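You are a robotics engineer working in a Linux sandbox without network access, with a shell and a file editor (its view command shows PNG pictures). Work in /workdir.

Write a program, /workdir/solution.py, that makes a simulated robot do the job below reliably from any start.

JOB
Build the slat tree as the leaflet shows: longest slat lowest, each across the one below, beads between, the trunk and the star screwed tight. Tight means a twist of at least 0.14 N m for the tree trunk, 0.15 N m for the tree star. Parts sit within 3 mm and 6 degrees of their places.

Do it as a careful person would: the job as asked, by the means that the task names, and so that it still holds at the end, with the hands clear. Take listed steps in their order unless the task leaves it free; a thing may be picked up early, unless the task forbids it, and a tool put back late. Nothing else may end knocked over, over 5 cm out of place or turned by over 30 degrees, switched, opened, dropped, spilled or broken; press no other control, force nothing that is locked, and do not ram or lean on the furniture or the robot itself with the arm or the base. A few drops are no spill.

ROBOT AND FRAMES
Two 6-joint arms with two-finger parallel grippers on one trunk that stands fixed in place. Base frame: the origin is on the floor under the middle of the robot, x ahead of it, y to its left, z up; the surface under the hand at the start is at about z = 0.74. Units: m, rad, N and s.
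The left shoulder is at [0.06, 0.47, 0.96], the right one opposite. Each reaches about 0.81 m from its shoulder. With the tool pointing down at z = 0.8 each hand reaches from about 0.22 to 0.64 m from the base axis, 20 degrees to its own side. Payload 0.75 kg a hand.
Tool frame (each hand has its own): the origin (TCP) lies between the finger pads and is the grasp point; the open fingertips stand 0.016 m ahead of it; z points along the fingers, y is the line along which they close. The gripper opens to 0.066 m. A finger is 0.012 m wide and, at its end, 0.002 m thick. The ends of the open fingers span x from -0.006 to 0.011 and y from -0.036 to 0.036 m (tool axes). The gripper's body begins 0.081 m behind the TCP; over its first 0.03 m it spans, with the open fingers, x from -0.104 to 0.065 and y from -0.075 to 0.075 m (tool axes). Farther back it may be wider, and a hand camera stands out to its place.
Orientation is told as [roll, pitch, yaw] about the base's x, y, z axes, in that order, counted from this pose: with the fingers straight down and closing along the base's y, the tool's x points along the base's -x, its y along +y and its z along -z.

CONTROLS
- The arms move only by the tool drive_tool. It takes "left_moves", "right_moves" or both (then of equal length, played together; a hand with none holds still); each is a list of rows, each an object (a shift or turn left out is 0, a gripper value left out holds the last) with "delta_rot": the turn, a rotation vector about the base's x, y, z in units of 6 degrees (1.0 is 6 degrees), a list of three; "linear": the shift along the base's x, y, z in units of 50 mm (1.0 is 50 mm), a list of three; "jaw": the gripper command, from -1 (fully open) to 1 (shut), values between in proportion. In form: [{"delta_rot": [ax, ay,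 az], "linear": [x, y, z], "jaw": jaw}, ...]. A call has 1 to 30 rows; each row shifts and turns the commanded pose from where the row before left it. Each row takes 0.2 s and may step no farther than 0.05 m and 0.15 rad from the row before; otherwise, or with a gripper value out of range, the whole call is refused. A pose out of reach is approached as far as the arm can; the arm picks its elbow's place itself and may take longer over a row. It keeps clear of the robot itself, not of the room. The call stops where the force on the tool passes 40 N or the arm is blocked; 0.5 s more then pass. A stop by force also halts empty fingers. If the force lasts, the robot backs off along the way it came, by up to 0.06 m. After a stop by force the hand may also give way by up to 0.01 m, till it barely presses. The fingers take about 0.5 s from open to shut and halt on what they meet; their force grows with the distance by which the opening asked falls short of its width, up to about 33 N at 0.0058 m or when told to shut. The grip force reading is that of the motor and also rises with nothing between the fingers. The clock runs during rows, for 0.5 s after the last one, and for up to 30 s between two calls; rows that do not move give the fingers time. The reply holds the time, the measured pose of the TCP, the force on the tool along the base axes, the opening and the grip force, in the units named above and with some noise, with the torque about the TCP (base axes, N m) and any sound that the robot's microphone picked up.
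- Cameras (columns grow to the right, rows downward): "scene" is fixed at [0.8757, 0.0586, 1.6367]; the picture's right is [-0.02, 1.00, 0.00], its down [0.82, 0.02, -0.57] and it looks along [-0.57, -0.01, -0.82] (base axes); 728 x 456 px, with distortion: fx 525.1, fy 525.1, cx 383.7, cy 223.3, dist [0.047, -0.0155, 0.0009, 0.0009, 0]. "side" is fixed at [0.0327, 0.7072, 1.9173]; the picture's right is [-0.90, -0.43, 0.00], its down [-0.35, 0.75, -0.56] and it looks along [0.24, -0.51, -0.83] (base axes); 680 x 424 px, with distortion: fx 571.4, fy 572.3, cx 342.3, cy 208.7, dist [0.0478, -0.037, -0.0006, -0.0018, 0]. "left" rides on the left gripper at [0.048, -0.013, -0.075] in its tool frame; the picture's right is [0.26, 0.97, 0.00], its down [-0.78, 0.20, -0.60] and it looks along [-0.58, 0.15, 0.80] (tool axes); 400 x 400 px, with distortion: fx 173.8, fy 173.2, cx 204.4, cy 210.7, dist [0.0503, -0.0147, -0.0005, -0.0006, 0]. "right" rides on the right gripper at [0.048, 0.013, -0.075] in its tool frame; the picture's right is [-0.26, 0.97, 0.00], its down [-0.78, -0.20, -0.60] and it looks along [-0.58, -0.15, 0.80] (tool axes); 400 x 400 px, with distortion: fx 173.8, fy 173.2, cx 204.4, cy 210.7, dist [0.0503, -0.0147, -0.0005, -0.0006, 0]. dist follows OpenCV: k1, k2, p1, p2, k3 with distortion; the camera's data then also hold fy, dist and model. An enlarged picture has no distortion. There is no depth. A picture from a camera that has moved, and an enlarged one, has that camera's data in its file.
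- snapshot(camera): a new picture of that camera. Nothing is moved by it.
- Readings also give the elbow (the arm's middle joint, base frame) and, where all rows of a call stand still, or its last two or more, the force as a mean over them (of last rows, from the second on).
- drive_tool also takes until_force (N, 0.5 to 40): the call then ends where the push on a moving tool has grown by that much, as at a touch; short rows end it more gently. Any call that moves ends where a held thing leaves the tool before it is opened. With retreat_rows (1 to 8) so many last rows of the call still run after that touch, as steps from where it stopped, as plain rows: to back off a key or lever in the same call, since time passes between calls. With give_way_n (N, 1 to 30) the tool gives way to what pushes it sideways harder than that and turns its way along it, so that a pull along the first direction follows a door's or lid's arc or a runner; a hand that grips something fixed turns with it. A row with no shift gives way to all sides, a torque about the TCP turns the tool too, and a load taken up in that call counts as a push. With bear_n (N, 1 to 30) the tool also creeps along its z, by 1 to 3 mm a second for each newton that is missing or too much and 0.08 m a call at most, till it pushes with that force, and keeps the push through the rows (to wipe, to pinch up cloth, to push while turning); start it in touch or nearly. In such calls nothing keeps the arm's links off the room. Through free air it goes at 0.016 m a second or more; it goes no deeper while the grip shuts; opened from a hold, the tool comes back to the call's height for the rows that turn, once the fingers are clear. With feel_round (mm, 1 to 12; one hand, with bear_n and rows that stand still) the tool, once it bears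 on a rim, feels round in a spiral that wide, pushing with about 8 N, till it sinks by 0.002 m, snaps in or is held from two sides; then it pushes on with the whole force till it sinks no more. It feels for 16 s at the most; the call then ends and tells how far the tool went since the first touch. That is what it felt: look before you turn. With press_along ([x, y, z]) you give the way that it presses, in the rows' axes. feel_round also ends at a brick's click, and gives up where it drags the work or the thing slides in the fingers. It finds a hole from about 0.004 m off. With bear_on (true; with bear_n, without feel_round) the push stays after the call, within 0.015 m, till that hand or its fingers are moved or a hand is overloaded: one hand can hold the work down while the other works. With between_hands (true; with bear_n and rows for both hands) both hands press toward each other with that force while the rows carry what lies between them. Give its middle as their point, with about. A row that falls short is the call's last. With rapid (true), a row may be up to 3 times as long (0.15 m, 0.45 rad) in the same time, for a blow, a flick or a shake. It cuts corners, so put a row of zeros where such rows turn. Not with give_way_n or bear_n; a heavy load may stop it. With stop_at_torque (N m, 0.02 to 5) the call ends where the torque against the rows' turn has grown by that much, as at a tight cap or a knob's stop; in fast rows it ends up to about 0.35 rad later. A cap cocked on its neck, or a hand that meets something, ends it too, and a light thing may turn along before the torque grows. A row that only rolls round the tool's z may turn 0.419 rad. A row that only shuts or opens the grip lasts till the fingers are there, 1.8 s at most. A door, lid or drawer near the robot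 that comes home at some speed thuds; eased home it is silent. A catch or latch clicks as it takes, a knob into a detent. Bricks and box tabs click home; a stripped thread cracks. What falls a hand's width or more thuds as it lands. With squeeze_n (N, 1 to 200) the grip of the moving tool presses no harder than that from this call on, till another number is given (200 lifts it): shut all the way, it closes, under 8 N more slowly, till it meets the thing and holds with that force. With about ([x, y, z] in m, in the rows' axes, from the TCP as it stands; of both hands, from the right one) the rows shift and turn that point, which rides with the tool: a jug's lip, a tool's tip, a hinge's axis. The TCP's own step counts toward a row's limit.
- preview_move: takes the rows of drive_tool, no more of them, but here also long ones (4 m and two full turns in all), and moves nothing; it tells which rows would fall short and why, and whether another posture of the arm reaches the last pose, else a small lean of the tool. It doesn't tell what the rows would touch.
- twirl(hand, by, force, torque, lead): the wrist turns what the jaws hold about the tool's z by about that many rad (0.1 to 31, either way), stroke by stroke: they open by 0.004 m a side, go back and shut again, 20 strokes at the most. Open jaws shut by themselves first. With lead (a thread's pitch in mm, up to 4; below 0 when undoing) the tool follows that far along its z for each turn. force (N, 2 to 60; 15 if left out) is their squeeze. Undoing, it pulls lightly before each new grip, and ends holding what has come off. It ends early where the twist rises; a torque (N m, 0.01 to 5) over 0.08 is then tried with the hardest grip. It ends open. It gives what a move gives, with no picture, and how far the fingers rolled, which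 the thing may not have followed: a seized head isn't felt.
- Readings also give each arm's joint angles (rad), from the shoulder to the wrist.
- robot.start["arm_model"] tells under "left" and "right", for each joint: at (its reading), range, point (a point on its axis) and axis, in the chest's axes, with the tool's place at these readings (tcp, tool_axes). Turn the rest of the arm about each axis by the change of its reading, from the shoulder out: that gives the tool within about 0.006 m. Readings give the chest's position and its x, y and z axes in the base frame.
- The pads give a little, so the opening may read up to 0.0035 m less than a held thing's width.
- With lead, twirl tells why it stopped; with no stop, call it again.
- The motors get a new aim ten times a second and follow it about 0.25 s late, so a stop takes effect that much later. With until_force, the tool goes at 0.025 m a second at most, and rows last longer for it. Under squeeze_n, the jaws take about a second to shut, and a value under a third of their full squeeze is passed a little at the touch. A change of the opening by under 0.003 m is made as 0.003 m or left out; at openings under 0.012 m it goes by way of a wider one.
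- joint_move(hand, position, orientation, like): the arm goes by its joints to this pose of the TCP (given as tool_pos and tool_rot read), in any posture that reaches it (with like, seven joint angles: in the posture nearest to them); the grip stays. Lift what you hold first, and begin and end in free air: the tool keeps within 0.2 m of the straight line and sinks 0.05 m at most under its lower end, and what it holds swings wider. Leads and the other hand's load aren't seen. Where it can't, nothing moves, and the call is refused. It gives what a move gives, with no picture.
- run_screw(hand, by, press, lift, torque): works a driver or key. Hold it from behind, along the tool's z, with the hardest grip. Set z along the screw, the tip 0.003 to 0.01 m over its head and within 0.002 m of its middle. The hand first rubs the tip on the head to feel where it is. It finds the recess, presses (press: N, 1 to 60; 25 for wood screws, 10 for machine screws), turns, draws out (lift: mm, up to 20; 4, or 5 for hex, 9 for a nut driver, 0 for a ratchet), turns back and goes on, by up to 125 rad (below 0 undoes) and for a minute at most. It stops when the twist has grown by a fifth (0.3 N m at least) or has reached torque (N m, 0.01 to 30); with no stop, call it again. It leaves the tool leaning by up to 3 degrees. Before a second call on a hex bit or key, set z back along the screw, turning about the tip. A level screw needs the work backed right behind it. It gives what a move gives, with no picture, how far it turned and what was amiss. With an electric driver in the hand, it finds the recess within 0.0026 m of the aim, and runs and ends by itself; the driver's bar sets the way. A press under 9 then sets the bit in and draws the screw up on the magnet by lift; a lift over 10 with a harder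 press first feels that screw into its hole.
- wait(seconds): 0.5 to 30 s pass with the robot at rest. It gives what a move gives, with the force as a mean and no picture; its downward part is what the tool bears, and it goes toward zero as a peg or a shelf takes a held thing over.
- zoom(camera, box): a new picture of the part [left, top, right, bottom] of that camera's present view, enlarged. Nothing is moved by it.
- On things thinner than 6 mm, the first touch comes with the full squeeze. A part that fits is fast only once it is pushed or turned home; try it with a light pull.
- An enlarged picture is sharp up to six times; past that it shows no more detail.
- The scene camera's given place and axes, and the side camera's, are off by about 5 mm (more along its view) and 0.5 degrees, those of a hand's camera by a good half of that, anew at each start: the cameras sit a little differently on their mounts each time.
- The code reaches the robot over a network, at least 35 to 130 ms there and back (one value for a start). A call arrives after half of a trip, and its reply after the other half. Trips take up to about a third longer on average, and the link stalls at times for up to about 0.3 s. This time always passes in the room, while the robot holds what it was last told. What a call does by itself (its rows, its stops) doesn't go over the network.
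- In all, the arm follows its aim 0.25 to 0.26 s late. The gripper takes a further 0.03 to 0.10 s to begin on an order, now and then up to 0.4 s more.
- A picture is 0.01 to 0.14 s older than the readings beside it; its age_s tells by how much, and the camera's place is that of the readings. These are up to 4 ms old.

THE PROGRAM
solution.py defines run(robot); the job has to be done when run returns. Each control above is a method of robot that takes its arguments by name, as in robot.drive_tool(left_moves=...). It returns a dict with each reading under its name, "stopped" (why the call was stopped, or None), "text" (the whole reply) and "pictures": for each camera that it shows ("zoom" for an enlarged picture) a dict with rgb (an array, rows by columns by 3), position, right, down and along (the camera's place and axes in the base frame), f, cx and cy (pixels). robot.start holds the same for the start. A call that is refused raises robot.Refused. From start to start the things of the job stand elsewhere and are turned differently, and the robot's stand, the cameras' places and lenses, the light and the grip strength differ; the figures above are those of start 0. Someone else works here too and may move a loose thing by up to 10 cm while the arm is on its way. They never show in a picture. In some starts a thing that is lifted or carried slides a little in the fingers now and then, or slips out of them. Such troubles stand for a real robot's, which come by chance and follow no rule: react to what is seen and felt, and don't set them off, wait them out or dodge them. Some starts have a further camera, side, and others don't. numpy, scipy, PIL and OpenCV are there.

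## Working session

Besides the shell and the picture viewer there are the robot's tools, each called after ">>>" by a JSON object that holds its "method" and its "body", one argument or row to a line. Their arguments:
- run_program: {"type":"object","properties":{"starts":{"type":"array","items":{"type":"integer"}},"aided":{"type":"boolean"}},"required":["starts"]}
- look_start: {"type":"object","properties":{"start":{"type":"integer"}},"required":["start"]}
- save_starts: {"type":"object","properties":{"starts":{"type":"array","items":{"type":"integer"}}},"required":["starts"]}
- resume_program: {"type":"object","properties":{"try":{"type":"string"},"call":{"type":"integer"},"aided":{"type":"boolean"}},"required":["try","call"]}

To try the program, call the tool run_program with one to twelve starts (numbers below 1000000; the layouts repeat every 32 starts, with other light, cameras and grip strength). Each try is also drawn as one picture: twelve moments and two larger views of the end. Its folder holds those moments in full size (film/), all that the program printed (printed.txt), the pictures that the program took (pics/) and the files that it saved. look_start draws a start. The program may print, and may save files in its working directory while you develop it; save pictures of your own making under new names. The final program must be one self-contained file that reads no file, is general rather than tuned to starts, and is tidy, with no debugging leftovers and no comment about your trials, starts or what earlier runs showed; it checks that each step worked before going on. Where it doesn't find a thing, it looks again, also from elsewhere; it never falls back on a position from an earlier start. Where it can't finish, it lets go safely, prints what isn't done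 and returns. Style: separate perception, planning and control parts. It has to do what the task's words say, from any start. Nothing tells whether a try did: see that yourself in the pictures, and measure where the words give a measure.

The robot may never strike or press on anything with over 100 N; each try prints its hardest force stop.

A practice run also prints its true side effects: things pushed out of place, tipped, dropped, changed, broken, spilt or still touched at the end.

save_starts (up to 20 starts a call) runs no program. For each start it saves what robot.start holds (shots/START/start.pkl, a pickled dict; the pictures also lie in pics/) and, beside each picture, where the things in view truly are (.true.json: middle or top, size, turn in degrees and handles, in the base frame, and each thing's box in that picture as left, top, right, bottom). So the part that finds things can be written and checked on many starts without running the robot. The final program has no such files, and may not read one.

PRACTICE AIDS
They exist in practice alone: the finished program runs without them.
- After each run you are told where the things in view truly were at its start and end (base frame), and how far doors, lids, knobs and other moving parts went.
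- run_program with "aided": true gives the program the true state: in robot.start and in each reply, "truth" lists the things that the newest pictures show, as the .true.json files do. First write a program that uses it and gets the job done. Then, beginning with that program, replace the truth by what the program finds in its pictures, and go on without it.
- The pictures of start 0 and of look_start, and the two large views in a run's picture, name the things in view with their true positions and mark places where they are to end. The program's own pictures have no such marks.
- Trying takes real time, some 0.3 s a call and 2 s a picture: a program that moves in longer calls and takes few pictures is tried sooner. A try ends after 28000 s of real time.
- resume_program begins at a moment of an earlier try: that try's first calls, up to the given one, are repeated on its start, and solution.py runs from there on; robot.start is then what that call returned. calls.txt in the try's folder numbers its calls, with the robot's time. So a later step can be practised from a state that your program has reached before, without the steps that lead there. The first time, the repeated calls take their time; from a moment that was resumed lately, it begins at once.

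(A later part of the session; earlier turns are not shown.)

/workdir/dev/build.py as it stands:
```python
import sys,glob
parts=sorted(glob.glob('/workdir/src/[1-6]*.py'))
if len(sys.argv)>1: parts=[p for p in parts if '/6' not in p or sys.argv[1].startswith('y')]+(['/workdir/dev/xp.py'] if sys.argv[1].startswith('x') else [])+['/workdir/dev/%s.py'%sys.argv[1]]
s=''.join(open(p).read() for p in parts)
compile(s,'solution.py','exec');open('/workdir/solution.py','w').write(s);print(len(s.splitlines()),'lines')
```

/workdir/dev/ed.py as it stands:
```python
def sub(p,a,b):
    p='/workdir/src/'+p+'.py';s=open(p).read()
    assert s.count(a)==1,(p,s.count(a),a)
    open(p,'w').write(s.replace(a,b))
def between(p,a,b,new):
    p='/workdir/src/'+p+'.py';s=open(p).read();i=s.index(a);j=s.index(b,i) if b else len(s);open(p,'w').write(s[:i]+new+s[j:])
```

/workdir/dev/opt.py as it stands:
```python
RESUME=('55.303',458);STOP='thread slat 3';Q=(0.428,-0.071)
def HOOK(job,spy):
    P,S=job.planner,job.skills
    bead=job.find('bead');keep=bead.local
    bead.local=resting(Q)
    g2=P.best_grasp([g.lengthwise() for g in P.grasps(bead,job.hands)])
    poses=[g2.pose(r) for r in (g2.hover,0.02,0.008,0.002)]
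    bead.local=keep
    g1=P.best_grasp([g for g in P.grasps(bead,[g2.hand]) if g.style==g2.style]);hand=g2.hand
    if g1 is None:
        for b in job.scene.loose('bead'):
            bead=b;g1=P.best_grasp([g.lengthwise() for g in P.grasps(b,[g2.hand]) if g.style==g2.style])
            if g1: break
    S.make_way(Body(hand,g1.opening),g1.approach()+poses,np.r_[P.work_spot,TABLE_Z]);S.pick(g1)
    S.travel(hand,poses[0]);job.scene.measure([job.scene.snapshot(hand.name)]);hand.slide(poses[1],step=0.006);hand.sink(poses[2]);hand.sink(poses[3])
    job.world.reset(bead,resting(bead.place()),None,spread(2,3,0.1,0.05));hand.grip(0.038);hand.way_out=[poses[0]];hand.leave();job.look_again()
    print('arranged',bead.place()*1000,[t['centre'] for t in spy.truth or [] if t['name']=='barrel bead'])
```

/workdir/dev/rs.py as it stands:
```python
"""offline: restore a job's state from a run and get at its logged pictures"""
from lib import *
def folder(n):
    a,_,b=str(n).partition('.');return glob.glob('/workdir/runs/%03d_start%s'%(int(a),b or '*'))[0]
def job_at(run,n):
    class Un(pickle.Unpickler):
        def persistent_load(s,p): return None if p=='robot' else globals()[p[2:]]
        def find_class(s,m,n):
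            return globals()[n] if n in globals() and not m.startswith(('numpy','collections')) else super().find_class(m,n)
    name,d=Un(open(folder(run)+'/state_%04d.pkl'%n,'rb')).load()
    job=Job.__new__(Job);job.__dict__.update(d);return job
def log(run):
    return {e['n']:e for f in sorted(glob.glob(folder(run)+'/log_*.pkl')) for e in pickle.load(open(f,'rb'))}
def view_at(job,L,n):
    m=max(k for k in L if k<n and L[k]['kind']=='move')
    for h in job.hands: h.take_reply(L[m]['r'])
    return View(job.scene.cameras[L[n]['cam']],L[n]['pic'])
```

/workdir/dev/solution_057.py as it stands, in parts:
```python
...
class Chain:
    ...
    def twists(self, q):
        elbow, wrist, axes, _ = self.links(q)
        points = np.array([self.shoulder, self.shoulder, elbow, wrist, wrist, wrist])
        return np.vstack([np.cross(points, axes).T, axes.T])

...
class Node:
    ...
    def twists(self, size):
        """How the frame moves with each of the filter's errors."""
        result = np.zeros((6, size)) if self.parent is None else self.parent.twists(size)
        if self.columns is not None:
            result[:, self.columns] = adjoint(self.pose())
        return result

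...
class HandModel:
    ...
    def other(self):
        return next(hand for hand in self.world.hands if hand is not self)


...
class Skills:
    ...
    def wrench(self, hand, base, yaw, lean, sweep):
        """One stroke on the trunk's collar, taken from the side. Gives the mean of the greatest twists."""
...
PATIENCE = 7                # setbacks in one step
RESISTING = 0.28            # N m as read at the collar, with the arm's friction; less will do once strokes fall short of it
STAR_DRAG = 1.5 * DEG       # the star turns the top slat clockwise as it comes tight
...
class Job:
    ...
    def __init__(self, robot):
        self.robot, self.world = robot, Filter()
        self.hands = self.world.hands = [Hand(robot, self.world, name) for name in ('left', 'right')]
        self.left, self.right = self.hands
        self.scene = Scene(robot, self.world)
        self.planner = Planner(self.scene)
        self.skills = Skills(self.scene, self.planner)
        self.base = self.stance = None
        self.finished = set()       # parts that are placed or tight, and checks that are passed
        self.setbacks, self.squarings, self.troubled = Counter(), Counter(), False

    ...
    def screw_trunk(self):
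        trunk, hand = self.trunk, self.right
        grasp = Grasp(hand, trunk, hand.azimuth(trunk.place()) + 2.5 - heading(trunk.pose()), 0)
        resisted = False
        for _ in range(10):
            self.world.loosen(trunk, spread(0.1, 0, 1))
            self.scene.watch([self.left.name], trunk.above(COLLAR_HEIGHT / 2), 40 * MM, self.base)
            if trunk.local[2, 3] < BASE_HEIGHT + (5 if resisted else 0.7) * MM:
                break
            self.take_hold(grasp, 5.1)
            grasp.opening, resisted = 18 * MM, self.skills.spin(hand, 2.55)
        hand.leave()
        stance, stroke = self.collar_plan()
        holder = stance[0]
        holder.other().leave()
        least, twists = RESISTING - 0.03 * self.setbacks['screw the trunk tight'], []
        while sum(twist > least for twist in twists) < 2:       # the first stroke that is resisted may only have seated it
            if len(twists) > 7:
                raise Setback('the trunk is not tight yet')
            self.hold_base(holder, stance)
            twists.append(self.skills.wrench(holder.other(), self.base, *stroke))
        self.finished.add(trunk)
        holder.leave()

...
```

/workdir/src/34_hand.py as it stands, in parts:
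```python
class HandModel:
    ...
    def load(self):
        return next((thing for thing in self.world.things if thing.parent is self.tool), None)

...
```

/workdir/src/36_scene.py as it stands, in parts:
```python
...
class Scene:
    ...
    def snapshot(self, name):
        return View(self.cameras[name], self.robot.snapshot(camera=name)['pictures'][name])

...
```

```bash
cd /workdir; rm -rf runs/06[123]*/pics; cat > dev/wr.py <<'EOF'
from rs import *
out=[]
for d in sorted(glob.glob('/workdir/runs/04[5689]_start*')+glob.glob('/workdir/runs/05[45]_start*')):
    try: t=open(d+'/trace.txt').read().split('\n')
    except Exception: continue
    ns=[int(l.split()[0]) for l in t if ' wrench ' in l]
    if not ns: continue
    L={}
    for f in sorted(glob.glob(d+'/log_*.pkl')):
        k=int(f[-6:-4])
        E=pickle.load(open(f,'rb'))
        for e in E:
            if ns[0]-10<=e['n']<=ns[-1]+70:
                e.pop('pic',None);L[e['n']]=e
        if E and E[-1]['n']>ns[-1]+70: break
    def rel(a,b):
        for n in range(a,b):
            e=L.get(n)
            T={x['name']:x for x in (e.get('truth') or [])} if e and e['kind']=='pic' else {}
            if 'tree trunk' in T and 'cast stone base' in T: return T['tree trunk']['yaw'],T['cast stone base']['yaw']
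    rows=[]
    for a,b in zip(ns,ns[1:]+[ns[-1]+16]):
        tw=[]
        for n in range(a,b):
            e=L.get(n)
            if e and e['kind']=='move' and e['tag']=='wrench':
                k=[k for k in e['args'] if k.endswith('_moves')][0];m=e['args'][k]
                if m[0].get('delta_rot')==[0,0,-0.25]: tw.append(e['r'][k[:-6]+'_ft_torque'][2])
        r0=rel(a,a+8);r1=rel(b-1,b+55)
        rows.append((tw,r0,r1))
    out.append((d.split('/')[-1],rows))
pickle.dump(out,open('wr.pkl','wb'))
for name,rows in out:
    s=''
    for tw,r0,r1 in rows:
        w=lambda x:(x+180)%360-180
        s+=' | '+' '.join('%2.0f'%(100*x) for x in tw)+(' T%.0f B%.0f'%(-w(r1[0]-r1[1]-r0[0]+r0[1]),-w(r1[1]-r0[1])) if r0 and r1 else ' ?')
    print(name[1:3]+'.'+name[9:],s)
EOF
cd dev; time python wr.py
```

```text
45.237  | 32 33 37 24 19 12 T11 B-1 | 15 22 30 40 19 26 T5 B-0
45.242  | 30 36 40 37 37 38 T23 B-0 | 23 35 43 T1 B-0
45.243  | 17 18 20 20 23 17 T41 B-1 | 16 18 18 18 17 13 T30 B-1 | 19 26 32 16 23 22 T12 B-0 | 23 25 22 27 29 40 T8 B-1 | 23 26 21 30 30 33 T-0 B-0
45.244  | 38 44 T13 B-0 | 44 T4 B-0
45.245  | 37 41 45 T16 B-0 | 41 48 T3 B-0
45.246  | 31 38 19 38 26 29 T13 B-0 | 34 39 37 24 30 26 T3 B-0
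45.247  | 28 31 40 37 50 T21 B-0 | 20  7 42 48 T5 B-0
45.248  | 21 23 22 25 28 31 T22 B-1 | 33 41 33 35 27 18 T9 B3 | 38 36 30 40 35 26 T2 B4
45.249  | 24 31 32 34 36 35 T18 B1 | 38 43 T2 B-0
45.250  | 21 19 29 23 22 31 T14 B-0 | 40 21 40 28 28 18 T4 B-0 | 28 40  9 35 60 T7 B5
45.251  | 33 28 33 33 23 32 T22 B-0 | 16 35 43 T-1 B-0
45.269  | 23 17 35 18 36 33 T18 B1 | 34 25 19 32 33 35 T1 B1
46.248  | 22 27 28 34 36 42 T31 B-0 | 24 26 25 36 26 36 T6 B6
46.252  | 20 23 31 34 12 19 T9 B-1 | 45 T5 B-0
46.253  | 31 39 31 26 29 42 T17 B-0 | 42 49 T5 B-0
46.254  | 26 31 31 14 37 35 T14 B1 | 27 41 49 T5 B-0
46.255  | 23 31 27 34 36 33 T15 B1 | 33 39 12 40 41 29 T3 B3
46.256  | 16 22 13 29 35 12 T12 B-0 | 41 41 24 27 23 25 T5 B-0
46.257  | 26 26 26 24 22 20 T33 B-3 | 28 23 27 30 32 37 T31 B-0 | 39 24 25 26 21 37 T6 B1
46.258  | 27 32 34 39 40 37 T23 B1 | 30 38 26 28 35 32 T-0 B-0
46.259  | 21 14 35 27 36 34 T27 B-0 | 26 20 24 27 39 37 T5 B2
46.260  | 29 32 36 26 12 27 T13 B-1 | 29 32 35 27 29 28 T1 B-1
46.261  | 32 42 43 T18 B-0 | 44 T1 B-0
46.262  | 22 24 23 24 20 22 T35 B-0 | 20 23 21 25  6 24 T37 B-0 | 33 26 12 30 43 T5 B-0 | 42 39 38 30 -10 41 T5 B1
48.263  | 22 29 33 29 22 44 T23 B-0 | 41 41 35 36 40 37 T4 B1
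48.264  | 25 32 33 35 35 43 T22 B-0 | 39 25 34 29 39 40 T6 B3
48.265  | 16 21 27 27  2 35 T19 B1 | 45 T3 B-1
48.266  | 24 33 21 22 29 27 T15 B-0 | 30 33 38 37 35 14 T9 B3
48.267  | 24 27 19 38 19 21 T19 B2 | 33 21 38 30 29 32 T3 B5
48.268  | 33 31 30 32 36 42 T15 B1 | 26 28 34 31 29 33 T2 B3
48.270  | 27 34 39 28  6 15 T19 B1 | 19 20 37 35 33 30 T5 B4
48.271  | 23 23 21 29 30 25 T41 B-0 | 24 27 37 40 40 38 T8 B-1 | 30 33 31 36 48 T-0 B-1
48.272  | 25 21 23 23 21 22 T27 B-0 | 24 29 31 40 33 31 T27 B-2 | 25 12 25  1 35 37 T6 B2
48.273  | 27 30 27 28 33 38 T15 B2 | 43 T-0 B1
48.274  | 31 32 34 40 37 37 T14 B2 | 42 40 42 42 34 35 T11 B1
48.275  | 13 19 22 19 26 23 T33 B1 | 17 22 27 31 33 16 T26 B-0 | 25 34 32 24 30 32 T5 B-0
49.271  | 21 29 35 37 36 39 T20 B-0 | 48 T1 B-1
49.276  | 33 36 28 26 32 28 T13 B-1 | 41 43 T4 B-0
49.277  | 24 33 32 39 37 19 T22 B-0 | 43 T-0 B-0
49.278  | 27 24 20 19 20 18 T24 B-1 | 19 18 22 28 26 31 T40 B-1 | 33 39 22 31 25 32 T10 B-0
49.279  | 26 32 31 40 31 36 T13 B-0 | 19 32 42 38 34 38 T10 B-0
49.280  | 24 20 23 26 22 31 T21 B-0 | 38 37 34 35 27 24 T8 B4 | 30 28 28 35 33 12 T-0 B5
49.281  | 24 43 T12 B-0 | 39 36 41 39 25 34 T11 B-0
49.282  | 31 34 44 T13 B2 | 16 17 44 T4 B-1
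49.283  | 25 30 33 35 20  8 T22 B2 | 21 34 25 37 35 33 T1 B2
49.285  | 26 26 26 40 38 29 T19 B1 | 23 39 44 T4 B-0
49.286  | 21 30 37 31 38 40 T25 B-1 | 14 33 39 44 T2 B-0
54.287  | 36 31 40 42 26 27 T16 B-0 | 29  7 31 34 36 31 T-0 B1
54.288  | 28 30 39 36 39 34 T15 B-0 | 45 T4 B-1
54.289  | 37 40 42 44 T16 B-1 | 19 32 39 26 36 35 T-0 B-0
54.290  |  ? |  ?
54.291  | 27 35 34 34 38 27 T25 B-0 | 21 22 44 T-0 B-1
54.292  | 20 21 28 24 23 14 T32 B-1 | 20 20 16 10 23 12 T37 B-1 | 30 38 31 37 22 32 T9 B-0 | 32 16 26 34 27 31 T2 B-0
54.293  | 37 40 29 40 42 47 T23 B-0 | 17 40 24 23 24 32 T-0 B-0
54.294  | 24 19 20 22 30 27 T22 B-0 | 19 40 52 T17 B-0 | 31 54 T1 B-0
54.295  | 13 20 22 21 23 23 T29 B-1 | 23 23 25 28 32 25 T26 B-1 | 33 19 31 25 32 40 T6 B2
54.296  | 23 22 20 22 15 22 T41 B-0 | 20 20 24 34 36 43 T45 B1 | 29 21 37 36 35 34 T1 B5
54.297  | 34 24 36 37 40 23 T16 B-0 | 25 21 27 37 37 32 T6 B2
54.298  | 25 27 31 17 16 29 T13 B-0 | 22 20 38 35 36 28 T10 B3
55.299  | 25 29 28 35 36 41 T25 B-0 | 18 28 22 35 39 46 T4 B5
55.300  | 24 28 31 27 35 30 T12 B1 | 36 39 29 36 31 26 T7 B-0
55.301  | 25 25 30 30 31 30 T11 B-0 | 45 T4 B-0
55.302  | 30 38 36 35 20  7 T18 B2 | 16 31 22 17 27 29 T3 B3
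55.303  | 30 28 35 28 43 T17 B-0 | 26 37 45 T6 B-1
55.304  | 27 25 23 24 19 21 T41 B-1 | 21 22 25 21 22 10 T23 B-0 | 33 35 37 39 20 23 T15 B-0 | 33 37 34 36 38 33 T2 B2
55.305  | 36 43 T12 B-0 | 47 T5 B-1
55.306  | 32 35 33 33 32 32 T16 B1 | 27 36 18 40 43 T-1 B3
55.307  | 20 27 27 34 19 34 T17 B1 | 40 25 31 27 22 34 T6 B-0
55.308  | 19 26 25 32 25 31 T17 B-0 | 44 T5 B-0
55.309  | 38 36 40 46 T17 B-0 |  7 15 30 37 46 T7 B-2
55.310  | 33 37 25 24 27 34 T12 B-0 | 43 T4 B-1
real	0m5.913s
user	0m2.964s
sys	0m2.735s
```

```bash
cd /workdir; cat > solution.py <<'EOF'
def run(robot):
    r = robot.snapshot(camera='scene')
    print([(t['name'], t['centre'], t['yaw']) for t in r.get('truth', []) if t['name'] in ('tree trunk', 'cast stone base')])
EOF
sed -n 368,406p runs/057_start319/calls.txt | tr '\n' ';'
```

```text
368 596.0 s drive_tool;369 596.0 s zoom;370 598.0 s drive_tool;371 600.8 s drive_tool;372 602.2 s drive_tool;373 609.1 s drive_tool;374 615.1 s drive_tool;375 615.1 s snapshot;376 615.5 s zoom;377 617.6 s drive_tool;378 619.6 s drive_tool;379 620.6 s drive_tool;380 622.3 s drive_tool;381 624.1 s drive_tool;382 625.9 s drive_tool;383 627.6 s drive_tool;384 629.4 s drive_tool;385 631.2 s drive_tool;386 632.2 s drive_tool;387 634.7 s drive_tool;388 635.5 s drive_tool;389 638.7 s drive_tool;390 638.8 s snapshot;391 639.2 s zoom;392 641.3 s drive_tool;393 643.3 s drive_tool;394 644.2 s drive_tool;395 646.0 s drive_tool;396 647.8 s drive_tool;397 649.6 s drive_tool;398 651.3 s drive_tool;399 652.3 s drive_tool;400 654.9 s drive_tool;401 657.0 s drive_tool;402 659.4 s drive_tool;403 664.3 s drive_tool;404 665.3 s drive_tool;405 669.5 s drive_tool;406 669.6 s snapshot;
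```

>>> {"method": "resume_program", "body": {
  "try": "057_start319",
  "call": 376,
  "aided": true
}}

```text
start 319: the program ran to its end; ended at 616 s after 1 calls; force stops 0; side effects: wj tree base is still touched; picture: runs/064_start319/film.png
truly, at the start (base frame, m): cast stone base middle [0.565, 0.026, 0.758], turned -152.0 degrees; tree slat middle [0.519, 0.272, 0.745], turned -84.0 degrees; barrel bead middle [0.41, 0.034, 0.747], turned 159.0 degrees; tree slat middle [0.696, 0.228, 0.745], turned -76.0 degrees; barrel bead middle [0.533, -0.142, 0.747], turned 177.0 degrees; tree slat middle [0.383, 0.23, 0.745], turned -87.0 degrees; barrel bead middle [0.507, -0.092, 0.747], turned -171.0 degrees; tree slat middle [0.621, 0.273, 0.745], turned -92.0 degrees; barrel bead middle [0.517, -0.231, 0.747], turned -146.0 degrees; tree slat middle [0.459, 0.247, 0.745], turned -92.0 degrees; barrel bead middle [0.474, -0.24, 0.747], turned 178.0 degrees; tree slat middle [0.575, 0.282, 0.745], turned -94.0 degrees; tree trunk middle [0.642, -0.115, 0.838], turned 179.0 degrees; tree star middle [0.641, -0.195, 0.781], turned -91.0 degrees; flower figure middle [0.57, -0.764, 0.773], turned -90.0 degrees; figure block middle [0.57, -0.832, 0.748], turned -90.0 degrees
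truly, at the end (base frame, m): cast stone base middle [0.412, -0.084, 0.758], turned -174.0 degrees; tree slat middle [0.519, 0.272, 0.745], turned -84.0 degrees; barrel bead middle [0.41, 0.034, 0.747], turned 159.0 degrees; tree slat middle [0.696, 0.228, 0.745], turned -76.0 degrees; barrel bead middle [0.533, -0.142, 0.747], turned 177.0 degrees; tree slat middle [0.383, 0.23, 0.745], turned -87.0 degrees; barrel bead middle [0.56, -0.18, 0.747], turned -172.0 degrees; tree slat middle [0.621, 0.273, 0.745], turned -92.0 degrees; barrel bead middle [0.517, -0.231, 0.747], turned -146.0 degrees; tree slat middle [0.459, 0.247, 0.745], turned -92.0 degrees; barrel bead middle [0.474, -0.24, 0.747], turned 178.0 degrees; tree slat middle [0.575, 0.282, 0.745], turned -94.0 degrees; tree trunk middle [0.412, -0.084, 0.858], turned -175.0 degrees; tree star middle [0.641, -0.196, 0.781], turned -90.0 degrees; trunk holder middle [0.641, -0.156, 0.748], turned -90.0 degrees; ring quarter middle [0.426, -0.385, 0.749], turned -92.0 degrees
[('cast stone base', [0.412, -0.084, 0.758], -174.0), ('tree trunk', [0.412, -0.084, 0.858], -175.0)]
```

>>> {"method": "resume_program", "body": {
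  "try": "057_start319",
  "call": 391,
  "aided": true
}}

```text
start 319: the program ran to its end; ended at 639 s after 1 calls; force stops 0; side effects: wj tree base is still touched; picture: runs/065_start319/film.png
truly, at the start (base frame, m): cast stone base middle [0.565, 0.026, 0.758], turned -152.0 degrees; tree slat middle [0.519, 0.272, 0.745], turned -84.0 degrees; barrel bead middle [0.41, 0.034, 0.747], turned 159.0 degrees; tree slat middle [0.696, 0.228, 0.745], turned -76.0 degrees; barrel bead middle [0.533, -0.142, 0.747], turned 177.0 degrees; tree slat middle [0.383, 0.23, 0.745], turned -87.0 degrees; barrel bead middle [0.507, -0.092, 0.747], turned -171.0 degrees; tree slat middle [0.621, 0.273, 0.745], turned -92.0 degrees; barrel bead middle [0.517, -0.231, 0.747], turned -146.0 degrees; tree slat middle [0.459, 0.247, 0.745], turned -92.0 degrees; barrel bead middle [0.474, -0.24, 0.747], turned 178.0 degrees; tree slat middle [0.575, 0.282, 0.745], turned -94.0 degrees; tree trunk middle [0.642, -0.115, 0.838], turned 179.0 degrees; tree star middle [0.641, -0.195, 0.781], turned -91.0 degrees; flower figure middle [0.57, -0.764, 0.773], turned -90.0 degrees; figure block middle [0.57, -0.832, 0.748], turned -90.0 degrees
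truly, at the end (base frame, m): cast stone base middle [0.413, -0.083, 0.758], turned -174.0 degrees; tree slat middle [0.519, 0.272, 0.745], turned -84.0 degrees; barrel bead middle [0.41, 0.034, 0.747], turned 159.0 degrees; tree slat middle [0.696, 0.228, 0.745], turned -76.0 degrees; barrel bead middle [0.533, -0.142, 0.747], turned 177.0 degrees; tree slat middle [0.383, 0.23, 0.745], turned -87.0 degrees; barrel bead middle [0.56, -0.18, 0.747], turned -172.0 degrees; tree slat middle [0.621, 0.273, 0.745], turned -92.0 degrees; barrel bead middle [0.517, -0.231, 0.747], turned -146.0 degrees; tree slat middle [0.459, 0.247, 0.745], turned -92.0 degrees; barrel bead middle [0.474, -0.24, 0.747], turned 178.0 degrees; tree slat middle [0.575, 0.282, 0.745], turned -94.0 degrees; tree trunk middle [0.413, -0.083, 0.858], turned 172.0 degrees; tree star middle [0.641, -0.196, 0.781], turned -90.0 degrees; trunk holder middle [0.641, -0.156, 0.748], turned -90.0 degrees; ring quarter middle [0.426, -0.385, 0.749], turned -92.0 degrees
[('cast stone base', [0.413, -0.083, 0.758], -174.0), ('tree trunk', [0.413, -0.083, 0.858], 172.0)]
```

```bash
cd /workdir; cp dev/solution_057.py solution.py; rm -rf runs/06[45]*/pics
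```

```text
(no output)
```

```bash
cd /workdir/dev; cat > e.py <<'EOF'
from ed import *
sub('60_job',"RESISTING - 0.03 * self.setbacks['screw the trunk tight'], []","RESISTING - 0.03 * (self.strokes // 16), []")
sub('60_job',"""            twists.append(self.skills.wrench(holder.other(), self.base, *stroke))
""","""            twists.append(self.skills.wrench(holder.other(), self.base, *stroke))
            self.strokes += 1
""")
sub('60_job',"self.setbacks, self.squarings, self.troubled = Counter(), Counter(), False","self.setbacks, self.squarings, self.strokes, self.troubled = Counter(), Counter(), 0, False")
sub('60_job',"less will do once strokes fall short of it","less will do after many strokes")
EOF
python e.py; : > opt.py; cd ..; cp -r src dev/src_bak16; python dev/build.py; cp solution.py dev/solution_066.py; diff dev/solution_057.py solution.py; python -c "import ast;ast.parse(open('solution.py').read())"; rm -rf runs/057_*/pics
```

```text
2807 lines
11a12
> from copy import copy
1557a1559,1560
>     away = UP       # the hand's way out, for each unit that it rises
> 
1571c1574
<         return shifted(self.thing.pose() @ self.local, rise * UP)
---
>         return shifted(self.thing.pose() @ self.local, rise * self.away)
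1574c1577,1583
<         return [self.pose(rise) for rise in np.linspace(self.hover, 0, 2 + int(self.hover / (25 * MM)))]
---
>         return [self.pose(rise) for rise in np.linspace(self.hover, 0, 2 + int(self.hover * norm(self.away) / (25 * MM)))]
> 
>     def lengthwise(self):
>         """The same grasp with the fingers coming in along their length, to get under the deck or the tree."""
>         grasp, fingers = copy(self), self.pose()[:3, 2]
>         grasp.away = fingers / fingers[2]
>         return grasp
1594a1604
>     away = np.array([0.8, 0, 1])
1603,1605d1612
<     def pose(self, rise=0.0):
<         return shifted(super().pose(rise), (0.8 * rise, 0, 0))
< 
1699,1700c1706,1713
<         options = self.grasps(thing, [hand for hand in self.hands if not hand.load()])
<         for grasp in options:
---
>         def choose(options):
>             direct = target and self.best_grasp([grasp for grasp in options if grasp.hand in hands],
>                                                 lambda grasp: self.lowering(grasp.hand, thing, grasp.grip, target)[0])
>             return direct or self.best_grasp(
>                 options, lambda grasp: 0 if self.resting_place(grasp.hand, thing, grasp.grip, target, hands) else np.inf)
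> 
>         grasps = self.grasps(thing, [hand for hand in self.hands if not hand.load()])
>         for grasp in grasps:
1702,1705c1715
<         direct = target and self.best_grasp([grasp for grasp in options if grasp.hand in hands],
<                                             lambda grasp: self.lowering(grasp.hand, thing, grasp.grip, target)[0])
<         return direct or self.best_grasp(
<             options, lambda grasp: 0 if self.resting_place(grasp.hand, thing, grasp.grip, target, hands) else np.inf)
---
>         return choose(grasps) or choose([grasp.lengthwise() for grasp in grasps])
2106c2116
<         lifts = [shifted(hand.pose(), rise * MM * UP) for rise in (45, 30, 18)]
---
>         lifts = [shifted(hand.pose(), rise * MM * grasp.away) for rise in (45, 30, 18)]
2351c2361
< RESISTING = 0.28            # N m as read at the collar, with the arm's friction; less will do once strokes fall short of it
---
> RESISTING = 0.28            # N m as read at the collar, with the arm's friction; less will do after many strokes
2368c2378
<         self.setbacks, self.squarings, self.troubled = Counter(), Counter(), False
---
>         self.setbacks, self.squarings, self.strokes, self.troubled = Counter(), Counter(), 0, False
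2541c2551,2554
<         """The part of a kind that a hand holds, else the one that lies nearest to the work."""
---
>         """The part of a kind that a hand holds, else a loose one: of beads, the one that the growing tree would bar first."""
>         def room(thing):
>             return min(norm(thing.place()[:2] - self.planner.work_spot), thing.place()[0] - 0.1) if kind == 'bead' else 0
> 
2545,2547c2558
<             spot = self.planner.work_spot
<             return held or sorted(loose, key=lambda thing: (
<                 len(thing.witnesses) < 2, self.planner.tried[thing], norm(thing.place()[:2] - spot) if kind == 'bead' else 0))
---
>             return held or sorted(loose, key=lambda thing: (len(thing.witnesses) < 2, self.planner.tried[thing], room(thing)))
2690c2701
<         least, twists = RESISTING - 0.03 * self.setbacks['screw the trunk tight'], []
---
>         least, twists = RESISTING - 0.03 * (self.strokes // 16), []
2695a2707
>             self.strokes += 1
```

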